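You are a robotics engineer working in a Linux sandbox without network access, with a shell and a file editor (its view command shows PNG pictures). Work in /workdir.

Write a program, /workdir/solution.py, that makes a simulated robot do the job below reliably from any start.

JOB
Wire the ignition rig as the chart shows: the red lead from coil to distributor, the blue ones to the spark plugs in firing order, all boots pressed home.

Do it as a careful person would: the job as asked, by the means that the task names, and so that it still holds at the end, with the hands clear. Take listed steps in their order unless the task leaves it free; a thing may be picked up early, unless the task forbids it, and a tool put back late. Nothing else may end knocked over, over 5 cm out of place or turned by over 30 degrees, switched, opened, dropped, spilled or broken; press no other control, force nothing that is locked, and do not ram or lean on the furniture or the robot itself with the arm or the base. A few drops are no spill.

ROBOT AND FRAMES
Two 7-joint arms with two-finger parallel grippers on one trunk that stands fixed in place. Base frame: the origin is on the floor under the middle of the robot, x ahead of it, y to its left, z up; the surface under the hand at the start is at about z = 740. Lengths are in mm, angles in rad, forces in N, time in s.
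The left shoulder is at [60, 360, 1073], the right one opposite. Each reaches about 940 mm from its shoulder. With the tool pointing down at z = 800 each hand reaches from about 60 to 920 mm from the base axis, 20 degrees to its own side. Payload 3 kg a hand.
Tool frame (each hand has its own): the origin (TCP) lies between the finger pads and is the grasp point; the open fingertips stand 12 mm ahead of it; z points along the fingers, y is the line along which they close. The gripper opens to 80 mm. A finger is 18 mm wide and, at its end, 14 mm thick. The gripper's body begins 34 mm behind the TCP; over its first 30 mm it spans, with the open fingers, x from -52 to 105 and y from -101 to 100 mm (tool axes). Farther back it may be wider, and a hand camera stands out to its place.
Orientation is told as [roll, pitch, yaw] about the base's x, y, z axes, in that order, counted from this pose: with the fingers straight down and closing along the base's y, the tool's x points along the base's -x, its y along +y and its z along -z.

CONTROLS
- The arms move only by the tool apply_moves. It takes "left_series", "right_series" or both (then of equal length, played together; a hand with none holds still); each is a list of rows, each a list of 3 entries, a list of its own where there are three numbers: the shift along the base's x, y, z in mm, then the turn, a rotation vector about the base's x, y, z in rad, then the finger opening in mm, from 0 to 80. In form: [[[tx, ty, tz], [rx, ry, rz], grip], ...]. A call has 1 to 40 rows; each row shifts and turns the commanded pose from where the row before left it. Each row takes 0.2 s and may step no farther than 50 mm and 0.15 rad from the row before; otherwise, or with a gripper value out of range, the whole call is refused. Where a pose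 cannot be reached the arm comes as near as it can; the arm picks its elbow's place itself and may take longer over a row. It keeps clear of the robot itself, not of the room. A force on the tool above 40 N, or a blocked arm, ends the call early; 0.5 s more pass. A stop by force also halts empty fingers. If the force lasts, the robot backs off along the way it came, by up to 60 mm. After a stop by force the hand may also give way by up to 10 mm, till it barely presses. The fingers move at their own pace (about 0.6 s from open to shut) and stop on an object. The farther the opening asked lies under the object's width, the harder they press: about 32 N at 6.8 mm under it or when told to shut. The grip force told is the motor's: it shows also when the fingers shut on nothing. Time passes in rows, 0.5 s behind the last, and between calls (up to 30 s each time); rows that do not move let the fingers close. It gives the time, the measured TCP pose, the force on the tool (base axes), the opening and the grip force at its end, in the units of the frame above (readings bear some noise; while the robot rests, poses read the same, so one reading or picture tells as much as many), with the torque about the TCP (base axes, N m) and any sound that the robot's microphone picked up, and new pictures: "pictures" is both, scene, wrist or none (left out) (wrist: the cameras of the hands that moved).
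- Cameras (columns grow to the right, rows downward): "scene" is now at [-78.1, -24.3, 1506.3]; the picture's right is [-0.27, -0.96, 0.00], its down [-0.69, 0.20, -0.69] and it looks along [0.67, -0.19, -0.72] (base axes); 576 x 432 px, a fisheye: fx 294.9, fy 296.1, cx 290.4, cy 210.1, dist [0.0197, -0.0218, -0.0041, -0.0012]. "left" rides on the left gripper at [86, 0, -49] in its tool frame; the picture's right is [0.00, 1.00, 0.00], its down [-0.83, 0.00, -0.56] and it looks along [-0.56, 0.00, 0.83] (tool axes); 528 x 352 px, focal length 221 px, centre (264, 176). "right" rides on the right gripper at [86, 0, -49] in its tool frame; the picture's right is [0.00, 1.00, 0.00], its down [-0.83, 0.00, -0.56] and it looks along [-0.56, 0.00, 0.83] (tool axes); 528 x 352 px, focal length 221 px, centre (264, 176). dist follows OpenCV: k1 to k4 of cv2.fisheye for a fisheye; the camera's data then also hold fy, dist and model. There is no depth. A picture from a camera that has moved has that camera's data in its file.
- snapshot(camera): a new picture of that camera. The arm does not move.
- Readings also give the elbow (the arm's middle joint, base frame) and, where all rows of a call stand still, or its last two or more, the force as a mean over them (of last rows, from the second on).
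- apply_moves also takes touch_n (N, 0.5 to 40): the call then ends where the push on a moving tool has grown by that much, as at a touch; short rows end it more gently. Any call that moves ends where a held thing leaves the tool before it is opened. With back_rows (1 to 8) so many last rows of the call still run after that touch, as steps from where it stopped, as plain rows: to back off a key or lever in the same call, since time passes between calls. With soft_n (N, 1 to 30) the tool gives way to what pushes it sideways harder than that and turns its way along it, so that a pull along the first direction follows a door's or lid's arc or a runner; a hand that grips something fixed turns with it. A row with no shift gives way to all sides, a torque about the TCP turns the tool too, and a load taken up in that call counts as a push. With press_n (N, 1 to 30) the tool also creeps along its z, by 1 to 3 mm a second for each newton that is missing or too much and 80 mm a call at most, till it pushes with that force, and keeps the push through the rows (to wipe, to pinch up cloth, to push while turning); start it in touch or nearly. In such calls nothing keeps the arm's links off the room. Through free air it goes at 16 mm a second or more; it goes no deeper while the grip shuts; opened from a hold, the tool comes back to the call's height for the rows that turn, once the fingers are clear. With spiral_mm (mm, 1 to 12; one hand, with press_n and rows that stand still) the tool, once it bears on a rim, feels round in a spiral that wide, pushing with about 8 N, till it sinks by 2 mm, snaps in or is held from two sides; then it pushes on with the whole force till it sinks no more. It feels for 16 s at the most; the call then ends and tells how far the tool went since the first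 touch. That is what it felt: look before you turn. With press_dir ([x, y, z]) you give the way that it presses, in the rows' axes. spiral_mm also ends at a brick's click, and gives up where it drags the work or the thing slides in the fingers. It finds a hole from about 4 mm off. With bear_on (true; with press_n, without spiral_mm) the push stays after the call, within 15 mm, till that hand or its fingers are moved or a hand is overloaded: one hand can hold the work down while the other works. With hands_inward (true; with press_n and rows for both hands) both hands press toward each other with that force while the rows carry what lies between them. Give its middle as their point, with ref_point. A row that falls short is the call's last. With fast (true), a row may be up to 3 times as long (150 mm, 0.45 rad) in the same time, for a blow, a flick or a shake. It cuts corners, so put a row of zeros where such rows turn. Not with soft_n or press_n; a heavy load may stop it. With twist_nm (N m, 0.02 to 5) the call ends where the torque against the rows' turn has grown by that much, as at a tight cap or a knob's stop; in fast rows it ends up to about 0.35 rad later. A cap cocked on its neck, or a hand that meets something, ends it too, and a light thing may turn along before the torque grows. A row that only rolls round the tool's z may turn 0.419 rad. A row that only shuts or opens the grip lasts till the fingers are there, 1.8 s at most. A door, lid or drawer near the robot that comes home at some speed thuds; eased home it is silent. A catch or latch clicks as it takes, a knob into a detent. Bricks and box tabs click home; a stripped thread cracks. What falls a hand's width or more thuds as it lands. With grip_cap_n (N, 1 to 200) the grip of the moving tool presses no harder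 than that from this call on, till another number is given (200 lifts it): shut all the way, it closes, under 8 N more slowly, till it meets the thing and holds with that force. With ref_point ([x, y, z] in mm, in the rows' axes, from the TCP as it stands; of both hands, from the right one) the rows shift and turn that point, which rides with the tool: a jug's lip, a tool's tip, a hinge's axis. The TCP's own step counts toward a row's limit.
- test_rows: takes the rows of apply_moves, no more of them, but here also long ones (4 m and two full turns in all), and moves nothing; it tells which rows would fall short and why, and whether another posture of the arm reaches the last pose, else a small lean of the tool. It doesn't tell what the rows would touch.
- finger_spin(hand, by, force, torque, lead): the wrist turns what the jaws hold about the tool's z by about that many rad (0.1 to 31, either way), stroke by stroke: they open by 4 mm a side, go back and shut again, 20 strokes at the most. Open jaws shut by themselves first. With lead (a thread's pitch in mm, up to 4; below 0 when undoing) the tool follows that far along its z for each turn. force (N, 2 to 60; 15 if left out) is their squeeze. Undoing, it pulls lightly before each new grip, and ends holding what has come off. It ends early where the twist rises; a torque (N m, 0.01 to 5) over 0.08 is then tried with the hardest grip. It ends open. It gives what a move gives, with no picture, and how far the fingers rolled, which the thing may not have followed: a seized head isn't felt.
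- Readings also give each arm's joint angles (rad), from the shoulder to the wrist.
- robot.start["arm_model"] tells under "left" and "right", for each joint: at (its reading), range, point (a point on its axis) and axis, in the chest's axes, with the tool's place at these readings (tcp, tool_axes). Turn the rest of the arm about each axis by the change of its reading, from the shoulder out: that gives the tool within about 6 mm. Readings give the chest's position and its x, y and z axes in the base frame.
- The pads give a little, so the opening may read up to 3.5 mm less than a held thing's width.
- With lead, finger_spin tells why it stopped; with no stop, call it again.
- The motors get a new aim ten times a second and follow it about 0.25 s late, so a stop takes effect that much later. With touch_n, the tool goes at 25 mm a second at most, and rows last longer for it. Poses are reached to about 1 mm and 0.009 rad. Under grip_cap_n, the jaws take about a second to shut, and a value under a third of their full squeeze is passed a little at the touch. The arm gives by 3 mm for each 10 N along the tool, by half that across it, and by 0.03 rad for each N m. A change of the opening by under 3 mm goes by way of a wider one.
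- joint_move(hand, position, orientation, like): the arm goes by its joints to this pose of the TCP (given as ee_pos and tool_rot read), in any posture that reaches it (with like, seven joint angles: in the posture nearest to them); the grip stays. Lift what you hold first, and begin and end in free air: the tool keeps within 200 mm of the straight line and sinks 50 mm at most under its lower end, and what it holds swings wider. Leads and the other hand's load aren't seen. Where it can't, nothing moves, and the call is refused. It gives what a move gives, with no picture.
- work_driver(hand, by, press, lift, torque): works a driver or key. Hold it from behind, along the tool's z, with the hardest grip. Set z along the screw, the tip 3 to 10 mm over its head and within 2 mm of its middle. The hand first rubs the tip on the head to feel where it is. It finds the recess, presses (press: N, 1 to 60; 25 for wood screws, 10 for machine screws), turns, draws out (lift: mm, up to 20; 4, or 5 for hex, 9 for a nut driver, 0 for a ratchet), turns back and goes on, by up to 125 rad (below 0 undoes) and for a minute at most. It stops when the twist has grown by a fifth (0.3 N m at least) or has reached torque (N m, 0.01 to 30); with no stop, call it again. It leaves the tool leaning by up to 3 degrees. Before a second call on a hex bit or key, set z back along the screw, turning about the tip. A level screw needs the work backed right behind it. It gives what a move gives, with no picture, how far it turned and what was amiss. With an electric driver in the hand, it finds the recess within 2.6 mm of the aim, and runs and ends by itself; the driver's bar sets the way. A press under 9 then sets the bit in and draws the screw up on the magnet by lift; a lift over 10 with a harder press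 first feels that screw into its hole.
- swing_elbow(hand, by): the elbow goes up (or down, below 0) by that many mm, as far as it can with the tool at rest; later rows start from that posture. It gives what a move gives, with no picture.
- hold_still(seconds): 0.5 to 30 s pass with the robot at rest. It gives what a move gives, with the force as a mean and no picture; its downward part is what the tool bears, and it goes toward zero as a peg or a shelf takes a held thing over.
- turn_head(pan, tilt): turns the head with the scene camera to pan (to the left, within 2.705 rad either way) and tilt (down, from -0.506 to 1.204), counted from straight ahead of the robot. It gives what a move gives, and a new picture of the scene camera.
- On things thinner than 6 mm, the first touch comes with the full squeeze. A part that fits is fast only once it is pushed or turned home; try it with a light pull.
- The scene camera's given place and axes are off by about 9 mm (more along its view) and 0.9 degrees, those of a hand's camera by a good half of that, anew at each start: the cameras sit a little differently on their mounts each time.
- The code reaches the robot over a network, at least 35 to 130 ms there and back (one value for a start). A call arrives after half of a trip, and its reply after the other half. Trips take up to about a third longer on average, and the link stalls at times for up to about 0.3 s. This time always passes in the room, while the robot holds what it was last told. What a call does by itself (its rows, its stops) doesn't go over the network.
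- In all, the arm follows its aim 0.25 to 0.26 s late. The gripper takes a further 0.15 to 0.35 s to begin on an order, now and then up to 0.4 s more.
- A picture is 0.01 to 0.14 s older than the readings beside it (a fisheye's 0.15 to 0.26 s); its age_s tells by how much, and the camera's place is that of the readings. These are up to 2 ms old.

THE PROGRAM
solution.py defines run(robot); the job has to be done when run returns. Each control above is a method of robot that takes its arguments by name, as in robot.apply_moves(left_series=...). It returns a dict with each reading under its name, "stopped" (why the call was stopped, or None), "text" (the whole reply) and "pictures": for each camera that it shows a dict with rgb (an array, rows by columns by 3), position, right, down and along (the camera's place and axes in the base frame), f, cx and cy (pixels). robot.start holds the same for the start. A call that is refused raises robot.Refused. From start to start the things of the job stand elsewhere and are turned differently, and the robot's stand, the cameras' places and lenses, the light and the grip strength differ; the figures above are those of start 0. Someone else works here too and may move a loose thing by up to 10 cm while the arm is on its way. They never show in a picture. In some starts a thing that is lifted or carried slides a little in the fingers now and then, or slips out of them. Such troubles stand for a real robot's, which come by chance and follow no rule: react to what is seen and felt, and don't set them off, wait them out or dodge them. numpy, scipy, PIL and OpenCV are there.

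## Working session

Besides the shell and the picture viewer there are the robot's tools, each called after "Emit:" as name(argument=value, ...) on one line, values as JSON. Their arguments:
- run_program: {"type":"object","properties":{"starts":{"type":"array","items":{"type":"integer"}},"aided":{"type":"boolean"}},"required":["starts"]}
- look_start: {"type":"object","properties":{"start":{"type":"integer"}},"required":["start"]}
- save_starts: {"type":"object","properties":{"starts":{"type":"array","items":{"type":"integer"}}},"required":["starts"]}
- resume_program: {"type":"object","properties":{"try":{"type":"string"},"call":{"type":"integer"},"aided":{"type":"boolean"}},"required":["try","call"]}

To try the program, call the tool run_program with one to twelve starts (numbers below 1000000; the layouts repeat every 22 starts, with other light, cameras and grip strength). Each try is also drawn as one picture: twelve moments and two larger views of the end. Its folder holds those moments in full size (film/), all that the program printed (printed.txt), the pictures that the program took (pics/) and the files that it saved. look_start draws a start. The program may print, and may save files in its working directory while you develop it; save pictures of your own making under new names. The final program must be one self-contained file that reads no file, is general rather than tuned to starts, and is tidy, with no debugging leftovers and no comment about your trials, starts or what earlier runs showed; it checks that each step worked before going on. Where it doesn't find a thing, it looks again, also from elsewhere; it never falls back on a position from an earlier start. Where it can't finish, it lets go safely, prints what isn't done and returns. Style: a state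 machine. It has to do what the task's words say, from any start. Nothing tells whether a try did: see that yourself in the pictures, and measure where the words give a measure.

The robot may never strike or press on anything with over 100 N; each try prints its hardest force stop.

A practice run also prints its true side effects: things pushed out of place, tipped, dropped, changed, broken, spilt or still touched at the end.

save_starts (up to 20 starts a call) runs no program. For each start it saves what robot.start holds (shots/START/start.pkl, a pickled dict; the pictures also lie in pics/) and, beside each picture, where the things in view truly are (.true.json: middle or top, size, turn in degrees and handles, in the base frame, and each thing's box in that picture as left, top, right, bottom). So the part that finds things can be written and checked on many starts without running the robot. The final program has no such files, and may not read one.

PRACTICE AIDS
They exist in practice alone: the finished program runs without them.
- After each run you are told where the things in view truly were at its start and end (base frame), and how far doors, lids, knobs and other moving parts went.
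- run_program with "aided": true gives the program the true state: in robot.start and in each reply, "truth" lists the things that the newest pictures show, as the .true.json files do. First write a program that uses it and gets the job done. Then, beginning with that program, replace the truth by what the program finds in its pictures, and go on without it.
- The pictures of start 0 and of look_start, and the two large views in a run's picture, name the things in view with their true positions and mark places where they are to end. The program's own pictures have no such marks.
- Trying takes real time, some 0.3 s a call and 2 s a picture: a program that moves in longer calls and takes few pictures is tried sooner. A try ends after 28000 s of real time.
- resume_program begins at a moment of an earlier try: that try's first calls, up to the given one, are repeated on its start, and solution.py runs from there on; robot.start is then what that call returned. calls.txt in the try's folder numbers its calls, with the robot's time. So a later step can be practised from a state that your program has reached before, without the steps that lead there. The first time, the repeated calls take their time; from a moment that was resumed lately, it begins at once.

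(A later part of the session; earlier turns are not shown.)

```bash
cd /workdir && cat src/10_head.py src/20_kin.py src/30_things.py
```

```text
"""Wires the ignition rig: red lead from coil to distributor, blue leads as the chart shows.

Lengths are in mm, angles in rad, forces in N, all in the robot's base frame unless named otherwise.
"""
import heapq
import itertools
from collections import Counter
from dataclasses import dataclass, field, replace
from enum import Enum, auto
from functools import cached_property

import cv2
import numpy as np
from scipy.ndimage import gaussian_filter1d
from scipy.optimize import least_squares, linear_sum_assignment
from scipy.spatial import cKDTree
from scipy.spatial.distance import cdist
from scipy.spatial.transform import Rotation

TABLE = 740.0
CLEAR = TABLE + 340  # a hand at this height passes over everything on the table
UP = np.array([0.0, 0.0, 1.0])
SIDE = {"left": 1, "right": -1}


class Setback(Exception):
    """A step did not work; the state machine looks again and tries anew."""


class Refusal(Setback):
    """The robot did not take an order."""


class Snag(Setback):
    """A hand, or the lead in it, has met something."""


# ---------------------------------------------------------------- geometry

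def norm(v):
    return np.linalg.norm(v, axis=-1)


def unit(v):
    v = np.asarray(v, float)
    return v / np.maximum(norm(v), 1e-9)[..., None]


def ramp(value, low, high):
    return np.clip((value - low) / (high - low), 0, 1)


def level(angle):
    """The level direction at this angle from the base's x."""
    return np.array([np.cos(angle), np.sin(angle), 0.0])


def turn(rotvec):
    return Rotation.from_rotvec(rotvec).as_matrix()


def rotvec(matrix):
    return Rotation.from_matrix(matrix).as_rotvec()


def across(v, axis):
    """The part of v at right angles to a unit axis."""
    return v - np.sum(v * axis, -1, keepdims=True) * axis


@dataclass
class Pose:
    """A place and axes. On a route, the hand may pitch by `slack` to suit the arm."""
    p: np.ndarray
    R: np.ndarray
    slack: float = 0.0

    def shifted(self, by, slack=0.0):
        return Pose(self.p + by, self.R, slack)

    def at_height(self, z, slack=0.0):
        return self.shifted(UP * (z - self.p[2]), slack)

    def world(self, local):
        return np.asarray(local) @ self.R.T + self.p

    def local(self, world):
        return (np.asarray(world) - self.p) @ self.R

    def toward(self, other, share):
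        return Pose(self.p + share * (other.p - self.p), turn(share * rotvec(other.R @ self.R.T)) @ self.R,
                    self.slack + share * (other.slack - self.slack))

    def gap(self, other):
        return norm(other.p - self.p), norm(rotvec(other.R @ self.R.T))


def subdivide(poses, step=35, angle=0.2):
    """The poses after the first, with more between them so that no step is longer than given."""
    out = []
    for a, b in zip(poses, poses[1:]):
        shift, swing = a.gap(b)
        n = int(max(shift / step, swing / angle)) + 1
        out += [a.toward(b, (i + 1) / n) for i in range(n)]
    return out


def grid(*ranges):
    return np.stack(np.meshgrid(*ranges, indexing="ij"), -1).reshape(-1, len(ranges)).astype(float)


# ---------------------------------------------------------------- arm postures

def angle_about(axis, a, b):
    """The turn about the axis that brings a toward b."""
    a, b = across(a, axis), across(b, axis)
    return np.arctan2(np.cross(a, b) @ axis, np.sum(a * b, -1))


def angles_about_two(outer, inner, a, b, branch):
    """Turns about two crossing axes, the inner one first, that bring a to b, and where there are such."""
    cos = outer @ inner
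    s = (b @ outer - cos * (a @ inner)) / (1 - cos ** 2)
    t = (a @ inner - cos * (b @ outer)) / (1 - cos ** 2)
    rest = (1 - s ** 2 - t ** 2 - 2 * s * t * cos) / (1 - cos ** 2)
    between = np.outer(s, outer) + np.outer(t, inner) + np.outer(branch * np.sqrt(np.abs(rest)), np.cross(outer, inner))
    return angle_about(outer, between, b), angle_about(inner, a, between), rest >= 0


class Kinematics:
    """One arm's joints, worked out for many postures at once."""

    EASY = np.array([0.2, 0.3, 0.0, 1.9, 0.4, 1.1, -1.6])
    WEIGHT = np.array([0.15, 0.1, 0.5, 0.05, 0.12, 0.25, 0.08])

    def __init__(self, model, chest):
        self.at = np.array(model["at"])
        self.low, self.high = np.array(model["range"]).T
        self.points = chest.world(model["point"])
        self.axes = unit(np.array(model["axis"]) @ chest.R.T)
        self.tool = Pose(chest.world(model["tcp"]), chest.R @ np.array(model["tool_axes"]).T)
        self.skew = [np.cross(np.eye(3), axis) for axis in self.axes]

    def spin(self, joint, by):
        K, by = self.skew[joint], by[:, None, None]
        return np.eye(3) + np.sin(by) * K + (1 - np.cos(by)) * (K @ K)

    def forward(self, q):
        """TCP, tool axes and the middles of balls along the arm, for each row of joint angles."""
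        R, t, points, axes = np.tile(np.eye(3), (len(q), 1, 1)), np.zeros((len(q), 3)), [], []
        for joint, point in enumerate(self.points):
            points.append(R @ point + t)
            axes.append(R @ self.axes[joint])
            R = R @ self.spin(joint, q[:, joint] - self.at[joint])
            t = points[-1] - R @ point
        tcp, elbow, wrist, flange = R @ self.tool.p + t, points[3], points[4], points[6]
        balls = [points[2], elbow + 50 * axes[3], elbow - 50 * axes[3], (2 * elbow + wrist) / 3,
                 (elbow + 2 * wrist) / 3, wrist + 55 * axes[5], wrist - 55 * axes[5], flange]
        return tcp, R @ self.tool.R, np.stack(balls, 1)

    def pose(self, q):
        p, R, _ = self.forward(np.array([q]))
        return Pose(p[0], R[0])

    def leeway(self, q):
        return np.minimum(q - self.low, self.high - q)

    def postures(self, pose):
        """All postures that reach the pose: in closed form, for each of many angles of the last joint."""
        last, wrist_branch, shoulder_branch = (a.ravel() for a in np.meshgrid(
            np.arange(self.low[6] + 0.11, self.high[6] - 0.1, 0.025) - self.at[6], (1, -1), (1, -1)))
        shoulder, elbow, wrist, flange = self.points[[0, 3, 4, 6]]
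        axes, moved = self.axes, pose.R @ self.tool.R.T
        R = moved @ self.spin(6, -last)
        span = shoulder - (pose.p + moved @ (flange - self.tool.p) + R @ (wrist - flange))
        upper, fore = norm(shoulder - elbow), norm(wrist - elbow)
        cos = (upper ** 2 + fore ** 2 - norm(span) ** 2) / (2 * upper * fore)
        bent = angle_about(axes[3], wrist - elbow, shoulder - elbow)
        q4 = bent - np.sign(bent) * np.arccos(np.clip(cos, -1, 1))
        seen_from_forearm = unit(elbow + self.spin(3, -q4) @ (shoulder - elbow) - wrist)
        seen_from_hand = unit(np.einsum("nji,nj->ni", R, span))
        q5, q6, wrist_ok = angles_about_two(axes[4], axes[5], seen_from_hand, seen_from_forearm, wrist_branch)
        R = R @ self.spin(5, -q6) @ self.spin(4, -q5) @ self.spin(3, -q4)
        q1, q2, shoulder_ok = angles_about_two(axes[0], axes[1], axes[2], R @ axes[2], shoulder_branch)
        q3 = angle_about(axes[2], axes[3], self.spin(1, -q2) @ self.spin(0, -q1) @ R @ axes[3])
        q = self.low + (np.column_stack([q1, q2, q3, q4, q5, q6, last]) + self.at - self.low) % (2 * np.pi)
        easy = (self.leeway(q).min(1) > 0.1) & (q[:, 3] > 0.6) & (np.abs(q[:, 2]) < 1.6)
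        return q[(np.abs(cos) < 1) & wrist_ok & shoulder_ok & easy]

    def strain(self, q):
        """How awkward postures are."""
        return (self.WEIGHT * (q - self.EASY) ** 2 + 5 * np.maximum(0.5 - self.leeway(q), 0) ** 2).sum(-1)


# ---------------------------------------------------------------- the things of the job

CABLE_RADIUS = 3.5
LEAD_LENGTH = 535.0  # from mouth to mouth


@dataclass(frozen=True)
class Mould:
    """A kind of boot. `hold` and `depth` (how far a post goes in) count from the mouth."""
    colour: str
    radius: float
    length: float
    hold: float
    depth: float


BLACK = Mould("black", 9.0, 36.0, 20.0, 15.5)
ORANGE = Mould("orange", 8.0, 50.0, 25.0, 27.5)


@dataclass(eq=False)
class Boot:
    mould: Mould
    mouth: np.ndarray
    axis: np.ndarray  # out of the mouth
    post: str = None  # what it sits on
    seen: bool = True  # else it is only known from where its cable ends

    def behind_mouth(self, by):
        return self.mouth - np.multiply.outer(by, self.axis)

    @property
    def middle(self):
        return self.behind_mouth(self.mould.length / 2)

    @property
    def tail(self):
        return self.behind_mouth(self.mould.length)

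    def balls(self):
        return balls(self.behind_mouth(np.arange(6, self.mould.length - 6, 5)), self.mould.radius)


@dataclass(eq=False)
class Lead:
    """A lead, taken from one of its ends."""
    colour: str
    boot: Boot
    far_boot: Boot
    path: np.ndarray  # the cable from boot to far_boot

    def reversed(self):
        return Lead(self.colour, self.far_boot, self.boot, self.path[::-1])

    @property
    def posts(self):
        return {self.boot.post, self.far_boot.post} - {None}

    @property
    def curl(self):
        """1 where the far leg of the lead's loop lies left of the near one, -1 where it lies to the right."""
        ways = np.diff(self.path, axis=0)
        return -np.sign(np.cross(ways[:-1], ways[1:])[:, 2].sum())

    @property
    def crossed(self):
        """Whether the legs of the lead's loop touch, so that one may stay hooked on the other when lifted."""
        parts = self.balls()[:, :2]
        return cdist(parts[:len(parts) // 3], parts[-len(parts) // 3:]).min() < 18

    @property
    def tidy(self):
        """Whether the lead lies as it must for its near boot to go on a plug."""
        return self.curl < 0 and not self.crossed and self.boot.seen

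    @property
    def pinned(self):
        """How surely the far leg lies on the near one, from 0 to 1."""
        parts = self.balls()
        return lies_on(parts[-len(parts) // 3:], parts[:len(parts) // 3])

    def balls(self):
        """The lead as an obstacle. Where it arches through the air it gives way, so it counts as thinner."""
        give = np.clip(0.3 * (self.path[:, 2] - TABLE - 25), 0, 9)
        return np.vstack([self.boot.balls(), balls(self.path, CABLE_RADIUS - give), self.far_boot.balls()[::-1]])


def lies_on(upper, lower):
    """How surely one string of balls lies on another, from 0 to 1."""
    apart = cdist(lower[:, :2], upper[:, :2])

    def heights(parts, apart):
        """Where two cables run together the views blend them, so their heights are taken from either side."""
        sure = np.flatnonzero((apart.min(1) > 8) | (parts[:, 3] > CABLE_RADIUS))
        return np.interp(np.arange(len(parts)), sure, parts[sure, 2])

    i, j = np.nonzero(apart < np.maximum(lower[:, 3:], upper[:, 3]) + 2)
    above = heights(upper, apart.T)[j] - heights(lower, apart)[i]
    return ramp(above[above < 30], 0.5, 4).max(initial=0)


@dataclass
class Post:
    """A spark plug or tower that takes a boot."""
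    name: str
    mould: Mould
    tip: np.ndarray
    axis: np.ndarray  # the way in which the boot is pushed on

    def seated(self):
        return Boot(self.mould, self.tip + self.axis * self.mould.depth, self.axis, self.name)


def balls(points, radius):
    points = np.reshape(points, (-1, 3))
    return np.column_stack([points, np.broadcast_to(radius, len(points))])


def box_skin(low, high, step):
    points = grid(*(np.linspace(a, b, int((b - a) / step) + 2) for a, b in zip(low, high)))
    return balls(points[(np.isclose(points, low) | np.isclose(points, high)).any(1)], 0)


class Rig:
    """The rig's parts. Its frame lies on the table under the distributor, with the plugs pointing along -x."""

    TOWER_HEIGHT = 118.6
    TOWERS = {"centre": (0, 0), "near left": (-22.35, 22.35), "far left": (22.35, 22.35),
              "far right": (22.35, -22.35), "near right": (-22.35, -22.35)}
    PLUGS = {"plug %d" % (i + 1): (-50.0, 274.6 - 46 * i, 45.0) for i in range(4)}
    COIL = (-38.0, -120.5, 45.3)
    NEAR_EDGE, LEFT_EDGE, WALL = -352, 710, -595

    def __init__(self, frame):
        self.frame = frame
        self.ahead = frame.R[:, 0]
        posts = [Post(name, BLACK, frame.world([*at, self.TOWER_HEIGHT]), -UP) for name, at in self.TOWERS.items()]
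        posts += [Post(name, ORANGE, frame.world(at), self.ahead) for name, at in self.PLUGS.items()]
        posts.append(Post("coil", BLACK, frame.world(self.COIL), self.ahead))
        self.posts = {post.name: post for post in posts}
        solid = self.solid()
        self.balls = balls(frame.world(solid[:, :3]), solid[:, 3])
        self.tree = cKDTree(self.balls[:, :3])

    def floor(self, points):
        """The height under which nothing lies at these points."""
        x, y, _ = np.moveaxis(self.frame.local(points), -1, 0)
        chart = np.where(np.abs(y - 160) < 270, 4 * np.maximum(x - 30, 0), 0)
        return TABLE + chart - 2 * np.maximum(self.NEAR_EDGE - 10 - x, 0)

    def heading(self, degrees):
        return self.frame.R @ level(np.radians(degrees))

    def solid(self):
        """Balls over the rig, and over the space behind it where the chart and the battery stand."""
        ring = np.array([level(a) for a in np.arange(0, 6.28, 0.2)])
        cap = [ring * 37 + UP * z for z in range(8, 89, 8)] + [ring * r + UP * 88 for r in (12, 25)]
        coil = [ring[:, ::-1] * (22 if x > 30 else 12) + self.COIL + [x, 0, 0] for x in range(28, 150, 8)]
        return np.vstack([
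            balls(cap, 6), balls(coil, 6), box_skin((45, -27, 15), (75, 27, 70), 10),
            balls([[*at, z] for at in self.TOWERS.values() for z in (98, 105, 112)], 6.5),
            balls([np.add(at, [x, 0, 0]) for at in (*self.PLUGS.values(), self.COIL) for x in range(6, 46, 6)], 6),
            box_skin((-40, -40, 8), (40, 40, 9), 8), box_skin((-4, 107, 0), (44, 305, 71), 10),
            balls([[62 + 0.5 * z, y, z] for y, z in grid(range(-110, 430, 18), range(0, 271, 18))], 0),
            box_skin((100, -560, 0), (300, -250, 195), 25), box_skin((100, 440, 0), (300, 640, 90), 25)])


# ---------------------------------------------------------------- keeping clear

LINK_RADIUS = 60.0
HAND_BALLS = np.array([[0, 0, -10, 40], [0, 70, -66, 45], [0, -70, -66, 45], [93, 0, -60, 20], [0, 0, -120, 55]])


def hand_boxes(width):
    """The hand as rounded boxes in the tool frame: middle, half sizes, rounding."""
    boxes = [[0, 0, -49, 17, 95, 10, 5], [0, 0, -84, 24, 92, 14, 8], [-37, 0, -70, 15, 20, 25, 0],
             [93, 0, -60, 0, 0, 0, 18], [55, 0, -68, 25, 4, 0, 8], [0, 0, -145, 0, 0, 5, 52]]
    for side in (1, -1):
        for z, tall, thick in ((2, 10, 7), (-13, 5, 10), (-26, 8, 14)):
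            boxes.append([0, side * (width / 2 + thick), z, 9, thick, tall, 0])
    boxes = np.array(boxes, float)
    return boxes[:, :3], boxes[:, 3:6], boxes[:, 6]


class Obstacles:
    """Balls that the robot keeps clear of, beside the table and the wall on its right; `soft` ones where it can."""

    def __init__(self, parts, wall, soft=()):
        self.balls, self.wall = np.vstack(parts), wall
        self.soft = Obstacles(soft, wall) if soft else None
        self.tree = cKDTree(self.balls[:, :3])

    def gap(self, points):
        apart, nearest = self.tree.query(points, distance_upper_bound=200)
        apart = apart - self.balls[np.minimum(nearest, len(self.balls) - 1), 3]
        return np.minimum(apart, np.minimum(points[..., 2] - TABLE, points[..., 1] - self.wall))

    def hand_gap(self, pose, width):
        """The free space round a hand, up to 60 mm; the table only counts where the hand would touch it."""
        middle, half, rounding = hand_boxes(width)
        least = (pose.world(middle) - half @ np.abs(pose.R.T) - rounding[:, None]).min(0)
        if least[2] < TABLE + 0.3:
            return least[2] - TABLE - 10
        near = self.balls[self.tree.query_ball_point(pose.world([0, 0, -70]), 180)]
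        beyond = np.abs(pose.local(near[:, :3])[:, None] - middle) - half
        apart = norm(np.maximum(beyond, 0)) + np.minimum(beyond.max(2), 0) - rounding - near[:, 3:]
        return min(apart.min(initial=60), least[1] - self.wall - 20)
```

```bash
cd /workdir && cat src/40_view.py
```

```text
# ---------------------------------------------------------------- pictures

def blur(image, sigma):
    return cv2.GaussianBlur(image, (0, 0), sigma)


def sample(image, pixels):
    """The image's values at an array of (column, row); zero outside."""
    flat = np.float32(pixels).reshape(-1, 2)
    padded = np.pad(flat, ((0, -len(flat) % 512), (0, 0))).reshape(-1, 512, 2)
    values = cv2.remap(image, padded, None, cv2.INTER_LINEAR).reshape(-1, *image.shape[2:])
    return values[:len(flat)].reshape(pixels.shape[:-1] + image.shape[2:])


class Camera:
    """A hand's camera: its lens, its place on the tool and the colour in which it sees the table."""

    def __init__(self, picture, tool):
        self.f, self.centre = picture["f"], np.array([picture["cx"], picture["cy"]]) - 0.5
        axes = np.column_stack([picture["right"], picture["down"], picture["along"]])
        self.mount = Pose(tool.local(picture["position"]), turn(rotvec(tool.R.T @ axes)))
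        self.white = np.array([150.0, 138.0, 121.0])

    def aimed(self, eye, target, down):
        """The tool's pose for a picture from `eye`."""
        along = unit(target - eye)
        down = unit(across(down, along))
        R = np.column_stack([np.cross(down, along), down, along]) @ self.mount.R.T
        return Pose(eye - R @ self.mount.p, R)

    def balance(self, views, table_points):
        """Learns the table's colour from this camera's views of it."""
        colours = []
        for view in views:
            if view.camera is self:
                pixels = view.pixels(table_points)
                colours.append(sample(np.float32(view.rgb), pixels)[sample(view.unhidden, pixels) == 1])
        self.white = np.median(np.vstack(colours), 0)


class View:
    """A picture of a hand's camera, with the pose and opening of that hand."""

    def __init__(self, camera, tool, width, rgb):
        self.camera, self.tool, self.width, self.rgb = camera, tool, width, np.asarray(rgb)

    @property
    def eye(self):
        return Pose(self.tool.world(self.camera.mount.p), self.tool.R @ self.camera.mount.R)

    def pixels(self, points):
        seen = self.eye.local(points)
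        return self.camera.centre + self.camera.f * seen[..., :2] / np.maximum(seen[..., 2:], 1)

    def scale(self, point):
        """Pixels to the millimetre at a point."""
        return self.camera.f / self.eye.local(point)[2]

    @cached_property
    def unhidden(self):
        """Where the fingers do not cover the picture."""
        mask = np.ones(self.rgb.shape[:2], np.float32)
        for side in (1, -1):
            finger = [[x, side * (self.width / 2 + y), z] for x in (-11, 11)
                      for y, z in ((-2, 13), (17, 13), (-2, -11), (42, -34), (12, -34))]
            cv2.fillConvexPoly(mask, cv2.convexHull(np.int32(self.pixels(self.tool.world(finger)))), 0)
        return mask

    @cached_property
    def maps(self):
        """For each of the job's colours, two values a pixel: how much it shows, and how far it is not covered."""
        rgb = blur(np.float32(self.rgb), 0.6) * np.float32(140 / self.camera.white) + 4
        warm, cool = np.log(rgb[..., 0] / rgb[..., 1]), np.log(rgb[..., 2] / rgb[..., 1])
        light = rgb.max(2)
        reach = int(45 * self.camera.f / max(self.eye.p[2] - TABLE, 100))
        around = cv2.morphologyEx(blur(rgb[..., 1], 1.5), cv2.MORPH_CLOSE, np.ones((reach, reach), np.uint8))
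        neutral = ramp(np.maximum(np.abs(warm), np.abs(cool - 0.1)), 0.3, 0.17)
        dark = ramp(light / around + warm - cool, 0.58, 0.28) * neutral
        shown = {"blue": ramp(cool, 0.17, 0.6),
                 "red": ramp(warm + 3 * np.minimum(cool, 0), 0.2, 0.8),
                 "orange": ramp(warm, 0.25, 0.45) * ramp(-cool - 0.45 * warm, 0.0, 0.14),
                 "brown": ramp(warm, 0.3, 0.5) * ramp(-cool, 0.5, 0.4),
                 "black": np.minimum(dark, cv2.dilate(cv2.erode(dark, None), None, iterations=2))}
        covers = {"blue": ["orange"], "red": ["blue"], "orange": ["blue"], "brown": [], "black": ["orange", "blue", "red"]}
        maps = {}
        for colour, values in shown.items():
            cover = cv2.dilate(np.max([0 * values] + [shown[other] for other in covers[colour]], 0), None)
            maps[colour] = np.dstack([values, np.maximum(values, 1 - 0.8 * cover)]) * self.unhidden[..., None]
        return maps


def spot_tower_tips(view, tips):
    """Where a picture shows the brass tips that are expected at these points."""
    rgb = np.float32(view.rgb)
    brass = (rgb[..., 1] - rgb[..., 2]) / (blur(rgb[..., 1], 6) + 25)
    size = 2.2 * view.scale(tips[0])
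    spots = blur(brass, size / 1.3) - blur(brass, size * 1.3)
    tried = view.pixels(tips) + grid(range(-25, 26), range(-25, 26))[:, None]
    pattern = tried[np.sort(sample(spots, tried), 1)[:, :3].sum(1).argmax()]
    fine = np.arange(-3, 3.01, 0.5)
    tried = pattern[:, None] + grid(fine, fine)
    values = sample(spots, tried)
    peak = values.max(1, keepdims=True)
    weights = np.maximum(values - 0.8 * peak, 1e-9)
    return (weights[..., None] * tried).sum(1) / weights.sum(1, keepdims=True)


def calibrate(views, frame):
    """Fits the cameras' mounts and the rig's frame to the tower tips; gives the frame and the misfit in pixels."""
    cameras = list({id(view.camera): view.camera for view in views}.values())
    mounts = [camera.mount for camera in cameras]
    tips = np.array([[*at, Rig.TOWER_HEIGHT] for at in Rig.TOWERS.values()])
    spread = np.r_[20, 20, 1, 0.2, ([5] * 3 + [0.01] * 3) * len(cameras)]

    def apply(x):
        x = x * spread
        for camera, mount, change in zip(cameras, mounts, x[4:].reshape(-1, 6)):
            camera.mount = Pose(mount.p + change[:3], turn(change[3:]) @ mount.R)
        return Pose(frame.p + x[:3], turn(UP * x[3]) @ frame.R)

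    def misfit(x):
        points = apply(x).world(tips)
        return np.array([view.pixels(points) for view in views]) - spotted

    x = np.zeros(len(spread))
    for _ in range(2):
        spotted = np.array([spot_tower_tips(view, apply(x).world(tips)) for view in views])
        x = least_squares(lambda x: np.r_[misfit(x).ravel(), 0.1 * x], x, loss="soft_l1", f_scale=0.3).x
    return apply(x), np.median(norm(misfit(x)))
```

```bash
cd /workdir && cat src/45_scene.py
```

```text
# ---------------------------------------------------------------- finding boots and cables

def outline(mould, mouths, axes, eye, grown):
    """Points on the outlines, as seen from `eye`, of boots that are larger all round by `grown`."""
    mouths, axes = mouths[:, None], axes[:, None]
    sideways = unit(np.cross(axes, mouths - eye))
    hither = np.cross(axes, sideways)
    from_behind = np.sign(np.sum(axes * (mouths - eye), -1, keepdims=True))
    back = np.linspace(2, mould.length - 2, 9)[:, None]
    radius = np.interp(back, [mould.length - 9, mould.length], [mould.radius, 4.9]) + grown
    angle = np.linspace(0.5, np.pi - 0.5, 6)[:, None]
    rim, neck = (np.cos(angle) * sideways + np.sin(angle) * way for way in (from_behind * hither, hither))
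    return np.concatenate([mouths - back * axes + radius * sideways, mouths - back * axes - radius * sideways,
                           mouths + grown * axes + (mould.radius + grown / 2) * rim,
                           mouths - (mould.length + grown) * axes + (4.2 - 0.7 * from_behind) * neck[:, 1:-1]], 1)


def climb(score, spread, rounds=10):
    """The change, of about this spread, that scores best; score(changes, progress) rates many at once."""
    random, best, spread = np.random.default_rng(0), np.zeros(len(spread)), np.diag(np.square(spread, dtype=float))
    for step in range(rounds):
        tried = random.multivariate_normal(best, spread, 200)
        elite = tried[np.argsort(score(tried, step / (rounds - 1)))[-25:]]
        best, spread = elite.mean(0), 0.2 * spread + 0.8 * (elite - best).T @ (elite - best) / len(elite)
    return best, float(score(best[None], 1)[0])


class Scene:
    """What several views show together."""

    STEP = 6.0
    BENDS = np.vstack([[0, 0]] + [size * level(a)[:2] for size, count in ((0.07, 6), (0.18, 8), (0.36, 8))
                                  for a in np.arange(count) * 2 * np.pi / count + size])

    def __init__(self, views):
        self.views = views

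    def support(self, colour, points):
        """The share of the views that show this colour at each point, of those in which nothing covers it."""
        sums = sum(sample(view.maps[colour], view.pixels(points)) for view in self.views)
        return sums[..., 0] / np.maximum(sums[..., 1], min(len(self.views), 2))

    def contrast(self, mould, mouths, axes, blurred=0.0):
        """How sharply the views show the outlines of these boots, from 0 to 1."""
        total, count = 0, 1e-6
        for view in self.views:
            scale = max(view.scale(mouths[0]), 0.1)
            inner, outer = (sample(view.maps[mould.colour], view.pixels(
                outline(mould, mouths, axes, view.eye.p, way * max(1.5 / scale, 4 * blurred)))) for way in (-1, 1))
            seen = scale * np.minimum(inner[..., 1], outer[..., 1]).mean(0)
            total, count = total + (inner - outer)[..., 0] @ seen, count + seen.sum()
        return total / count

    def fit(self, guess, spread=3.0):
        """The boot that fits the views best near a guess, and how well."""
        mould = guess.mould

        def changed(x):
            axes = unit(guess.axis + across(x[:, 3:], guess.axis))
            return guess.middle + x[:, :3] + axes * mould.length / 2, axes

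        def score(x, progress):
            mouths, axes = changed(x)
            lowest = mouths[:, 2] - np.maximum(axes[:, 2], 0) * (mould.length - 9) - mould.radius
            unlikely = np.interp(lowest - TABLE, (-20, 0, 10), (0.6, 0, 0.04)) + 0.15 * np.abs(axes[:, 2])
            return self.contrast(mould, mouths, axes, 1 - progress) - unlikely

        x, quality = climb(score, [spread] * 3 + [0.15] * 3, 12)
        mouths, axes = changed(x[None])
        return Boot(mould, mouths[0], axes[0]), quality

    def cable_at(self, boot):
        """The colour of a boot's cable, and how clearly it shows."""
        behind = np.arange(5, 26, 5)
        around = np.multiply.outer(1.5 + behind / 10, across(grid(*[(-1, 0, 1)] * 3), boot.axis))
        points = boot.behind_mouth(boot.mould.length + behind)[:, None] + around
        return max(((colour, self.support(colour, points).max(1).mean())
                    for colour in (("blue", "red") if boot.mould is BLACK else ("blue",))), key=lambda option: option[1])

    def boot_near(self, guess):
        """The boot near a guess, either way round, with the colour of its cable; None where there is none."""
        found = []
        for way in (guess, Boot(guess.mould, guess.tail, -guess.axis)):
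            if way is guess or self.cable_at(way)[1] > 0.25:
                boot, quality = self.fit(way)
                colour, clear = self.cable_at(boot)
                if quality > 0.3 and clear > np.interp(quality, (0.4, 0.65), (0.3, 0.1)):
                    found.append((quality + 0.3 * clear, (boot, colour)))
        return max(found, key=lambda option: option[0], default=(0, None))[1]

    def shortfall(self, post):
        """How far the mouth of a boot on this post stands short of home, and how clearly there is one."""
        home, shortfalls, total, count = post.seated(), np.arange(-4, post.mould.depth, 0.5), 0, 1e-6
        for view in self.views:
            sight = unit(view.eye.p - home.mouth)
            hither = across(sight, post.axis)
            rim = post.mould.radius * unit(hither + np.outer([-0.5, 0, 0.5], np.cross(hither, post.axis)))
            image = view.maps["orange"] if post.mould is ORANGE else -view.maps["brown"]  # black boots go on brown posts
            inner, outer = (sample(image, view.pixels(home.behind_mouth(shortfalls + by)[:, None] + rim)) for by in (2.5, -2.5))
            seen = (sight @ post.axis < 0) * sample(view.unhidden, view.pixels(home.mouth[None]))[0]
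            seen *= (norm(hither) * view.scale(home.mouth)) ** 2
            total, count = total + seen * (inner - outer)[..., 0].mean(1), count + seen
        return np.average(shortfalls, weights=np.maximum(total - 0.7 * total.max(), 1e-9)), total.max() / count

    def ajar(self, post):
        """The boot that sits on this post without being home, if there is one."""
        shortfall, clear = self.shortfall(post)
        if clear < 0.4 or shortfall < (4 if post.name in Rig.TOWERS else 2):
            return None
        boot = replace(post.seated(), mouth=post.seated().behind_mouth(shortfall))
        return boot if post.name in Rig.TOWERS else replace(self.fit(boot)[0], post=post.name)

    def distributor(self):
        """The place on the table under the brown cap, and how clearly it shows."""
        xs, ys = np.arange(400, 950, 3), np.arange(-550, 350, 3)
        cells = grid(xs, ys, [TABLE + 85])
        brown = self.support("brown", cells).reshape(len(xs), len(ys))
        radius = 3 * np.hypot(*np.mgrid[-22:23, -22:23])
        disc, ring = radius < 38, (radius > 52) & (radius < 66)
        scores = cv2.filter2D(brown, -1, disc / disc.sum() - ring / ring.sum())
        return cells[scores.argmax()] - 85 * UP, scores.max()

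    def loose_boots(self, rig, seated):
        """All boots that lie on the table or on other leads, each with the colour of its cable."""
        cells = rig.frame.world(np.vstack([grid(range(-420, 130, 3), range(-560, 710, 3), (9, 20)),
                                           grid(range(-200, -35, 3), range(-160, 320, 3), (38, 55))]))
        cells = cells[rig.tree.query(cells, distance_upper_bound=12)[0] > 11]
        axes = np.array([level(a) for a in np.arange(24) * np.pi / 12])
        found = []
        for mould, least in ((ORANGE, 0.4), (BLACK, 0.6)):
            middles = cells[self.support(mould.colour, cells) > least]
            half = mould.length / 2

            def along(colour, offsets):
                points = middles[:, None, None] + np.array(offsets)[:, None] * axes[:, None]
                return self.support(colour, points).mean(2)

            if not len(middles):
                continue
            cable = np.maximum(*(along(colour, [-half - 6, -half - 12]) for colour in ("blue", "red")))
            scores = along(mould.colour, np.linspace(4 - half, half - 4, 5)) ** 2 * np.minimum(cable, 0.4 + cable / 5)
            while scores.max() > least / 4:
                i, j = np.unravel_index(scores.argmax(), scores.shape)
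                seen = self.boot_near(Boot(mould, middles[i] + half * axes[j], axes[j]))
                scores[norm(middles - middles[i]) < 12] = 0
                known = seated + [other for other, _ in found]
                if seen and all(norm(seen[0].middle - other.middle) > 13 for other in known):
                    found.append(seen)
                    scores[cdist(middles[:, :2], seen[0].balls()[:, :2]).min(1) < 12] = 0
        return found

    def pair_up(self, colour, boots, far_boots, floor, doubt):
        """The leads that join these boots, each with its cost; doubt(boot, far_boot) adds to a pair's cost."""
        if not boots or not far_boots:
            return []
        halves = {boot: self.trace(colour, boot, LEAD_LENGTH / 2, floor) for boot in {*boots, *far_boots}}
        joins = [[join(halves[a], halves[b]) for b in far_boots] for a in boots]
        costs = np.array([[min(cost, 60) + doubt(a, b) for b, (cost, _) in zip(far_boots, row)]
                          for a, row in zip(boots, joins)])
        return [(Lead(colour, boots[i], far_boots[j], self.centred(colour, joins[i][j][1])), costs[i, j])
                for i, j in zip(*linear_sum_assignment(costs))]

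    def centred(self, colour, path):
        """A traced path, moved into the middle of its cable."""
        ways = unit(np.gradient(path, axis=0))
        sideways = unit(np.cross(ways, [0.01, 0.02, 1]))
        offsets = grid(range(-4, 5), range(-10, 11)) @ np.stack([sideways, np.cross(ways, sideways)], 1)
        weights = self.support(colour, path[:, None] + offsets)[..., None] ** 6 + 1e-4
        return path + gaussian_filter1d((weights * offsets).sum(1) / weights.sum(1), 1, axis=0)

    def follow(self, colour, boot, floor, known):
        """The lead that begins at a boot and is none of the known ones, with its far boot put where the cable ends."""
        mould = ORANGE if colour == "blue" and boot.mould is BLACK else BLACK
        taken = cKDTree(np.vstack([boot.mouth] + [lead.balls()[:, :3] for lead in known]))
        paths, costs = self.trace(colour, boot, LEAD_LENGTH - mould.length, floor, taken)
        axes = unit(paths[:, -1] - paths[:, -4])
        beyond = paths[:, -1:] + np.array([[14], [22], [30]]) * axes[:, None]
        costs = (costs + np.maximum(paths[:, -1, 2] - TABLE - 70, 0) + 8 * (taken.query(beyond)[0] < 8).mean(1)
                 + 6 * (self.support(colour, beyond) - self.support(mould.colour, beyond)).mean(1))
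        path, axis = paths[costs.argmin()], axes[costs.argmin()]
        lead = Lead(colour, boot, Boot(mould, path[-1] + mould.length * axis, axis, seen=False), self.centred(colour, path))
        return lead.reversed() if mould is ORANGE else lead

    def trace(self, colour, boot, length, floor, taken=None):
        """Ways that a boot's cable may take, to this length from the mouth: their points and what each costs."""
        points, ways, costs = boot.tail[None], -boot.axis[None], np.zeros(1)
        paths = points[:, None]
        for _ in range(round((length - boot.mould.length) / self.STEP)):
            first = unit(np.cross(ways, [0.01, 0.02, 1]))
            ways = unit(ways[:, None] + self.BENDS @ np.stack([first, np.cross(ways, first)], 1))
            points = points[:, None] + self.STEP * ways
            sunk = np.maximum(floor(points) + CABLE_RADIUS - 1 - points[..., 2], 0)
            costs = costs[:, None] + 2 * (1 - self.support(colour, points)) ** 2 + 4 * (self.BENDS ** 2).sum(1) + 0.3 * sunk
            if taken:
                costs = costs + 0.3 * (taken.query(points, distance_upper_bound=7)[0] < 7)
            points, ways, costs = points.reshape(-1, 3), ways.reshape(-1, 3), costs.ravel()
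            keep = np.argsort(costs)
            keep = keep[costs[keep] < costs.min() + 12]
            keep = keep[first_in_cells(points[keep] + 10 * ways[keep], 2.5)]
            keep = np.union1d(keep[:150], keep[first_in_cells(points[keep] + 10 * ways[keep], 6)[:250]])
            points, ways, costs = points[keep], ways[keep], costs[keep]
            paths = np.concatenate([paths[keep // len(self.BENDS)], points[:, None]], 1)
        return paths, costs - costs.min()


def first_in_cells(points, size):
    """The index of the first point in each cube of this size, in order."""
    return np.sort(np.unique(np.round(points / size) @ [1, 1e3, 1e6], return_index=True)[1])


def join(half, other):
    """The cost and the points of the best cable made of two traced halves."""
    (a, a_costs), (b, b_costs) = half, other
    a_ways, b_ways = unit(a[:, -1] - a[:, -2])[:, None], unit(b[:, -2] - b[:, -1])
    apart = b[:, -1] - a[:, -1, None]
    aside = norm(across(apart, unit(a_ways + b_ways)))
    costs = a_costs[:, None] + b_costs + (norm(apart) / 12) ** 2 + (aside / 4) ** 2 + 4 * norm(a_ways - b_ways) ** 2
    i, j = np.unravel_index(costs.argmin(), costs.shape)
    return costs[i, j], np.vstack([a[i, :-1], (a[i, -1] + b[j, -1]) / 2, b[j, -2::-1]])
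```

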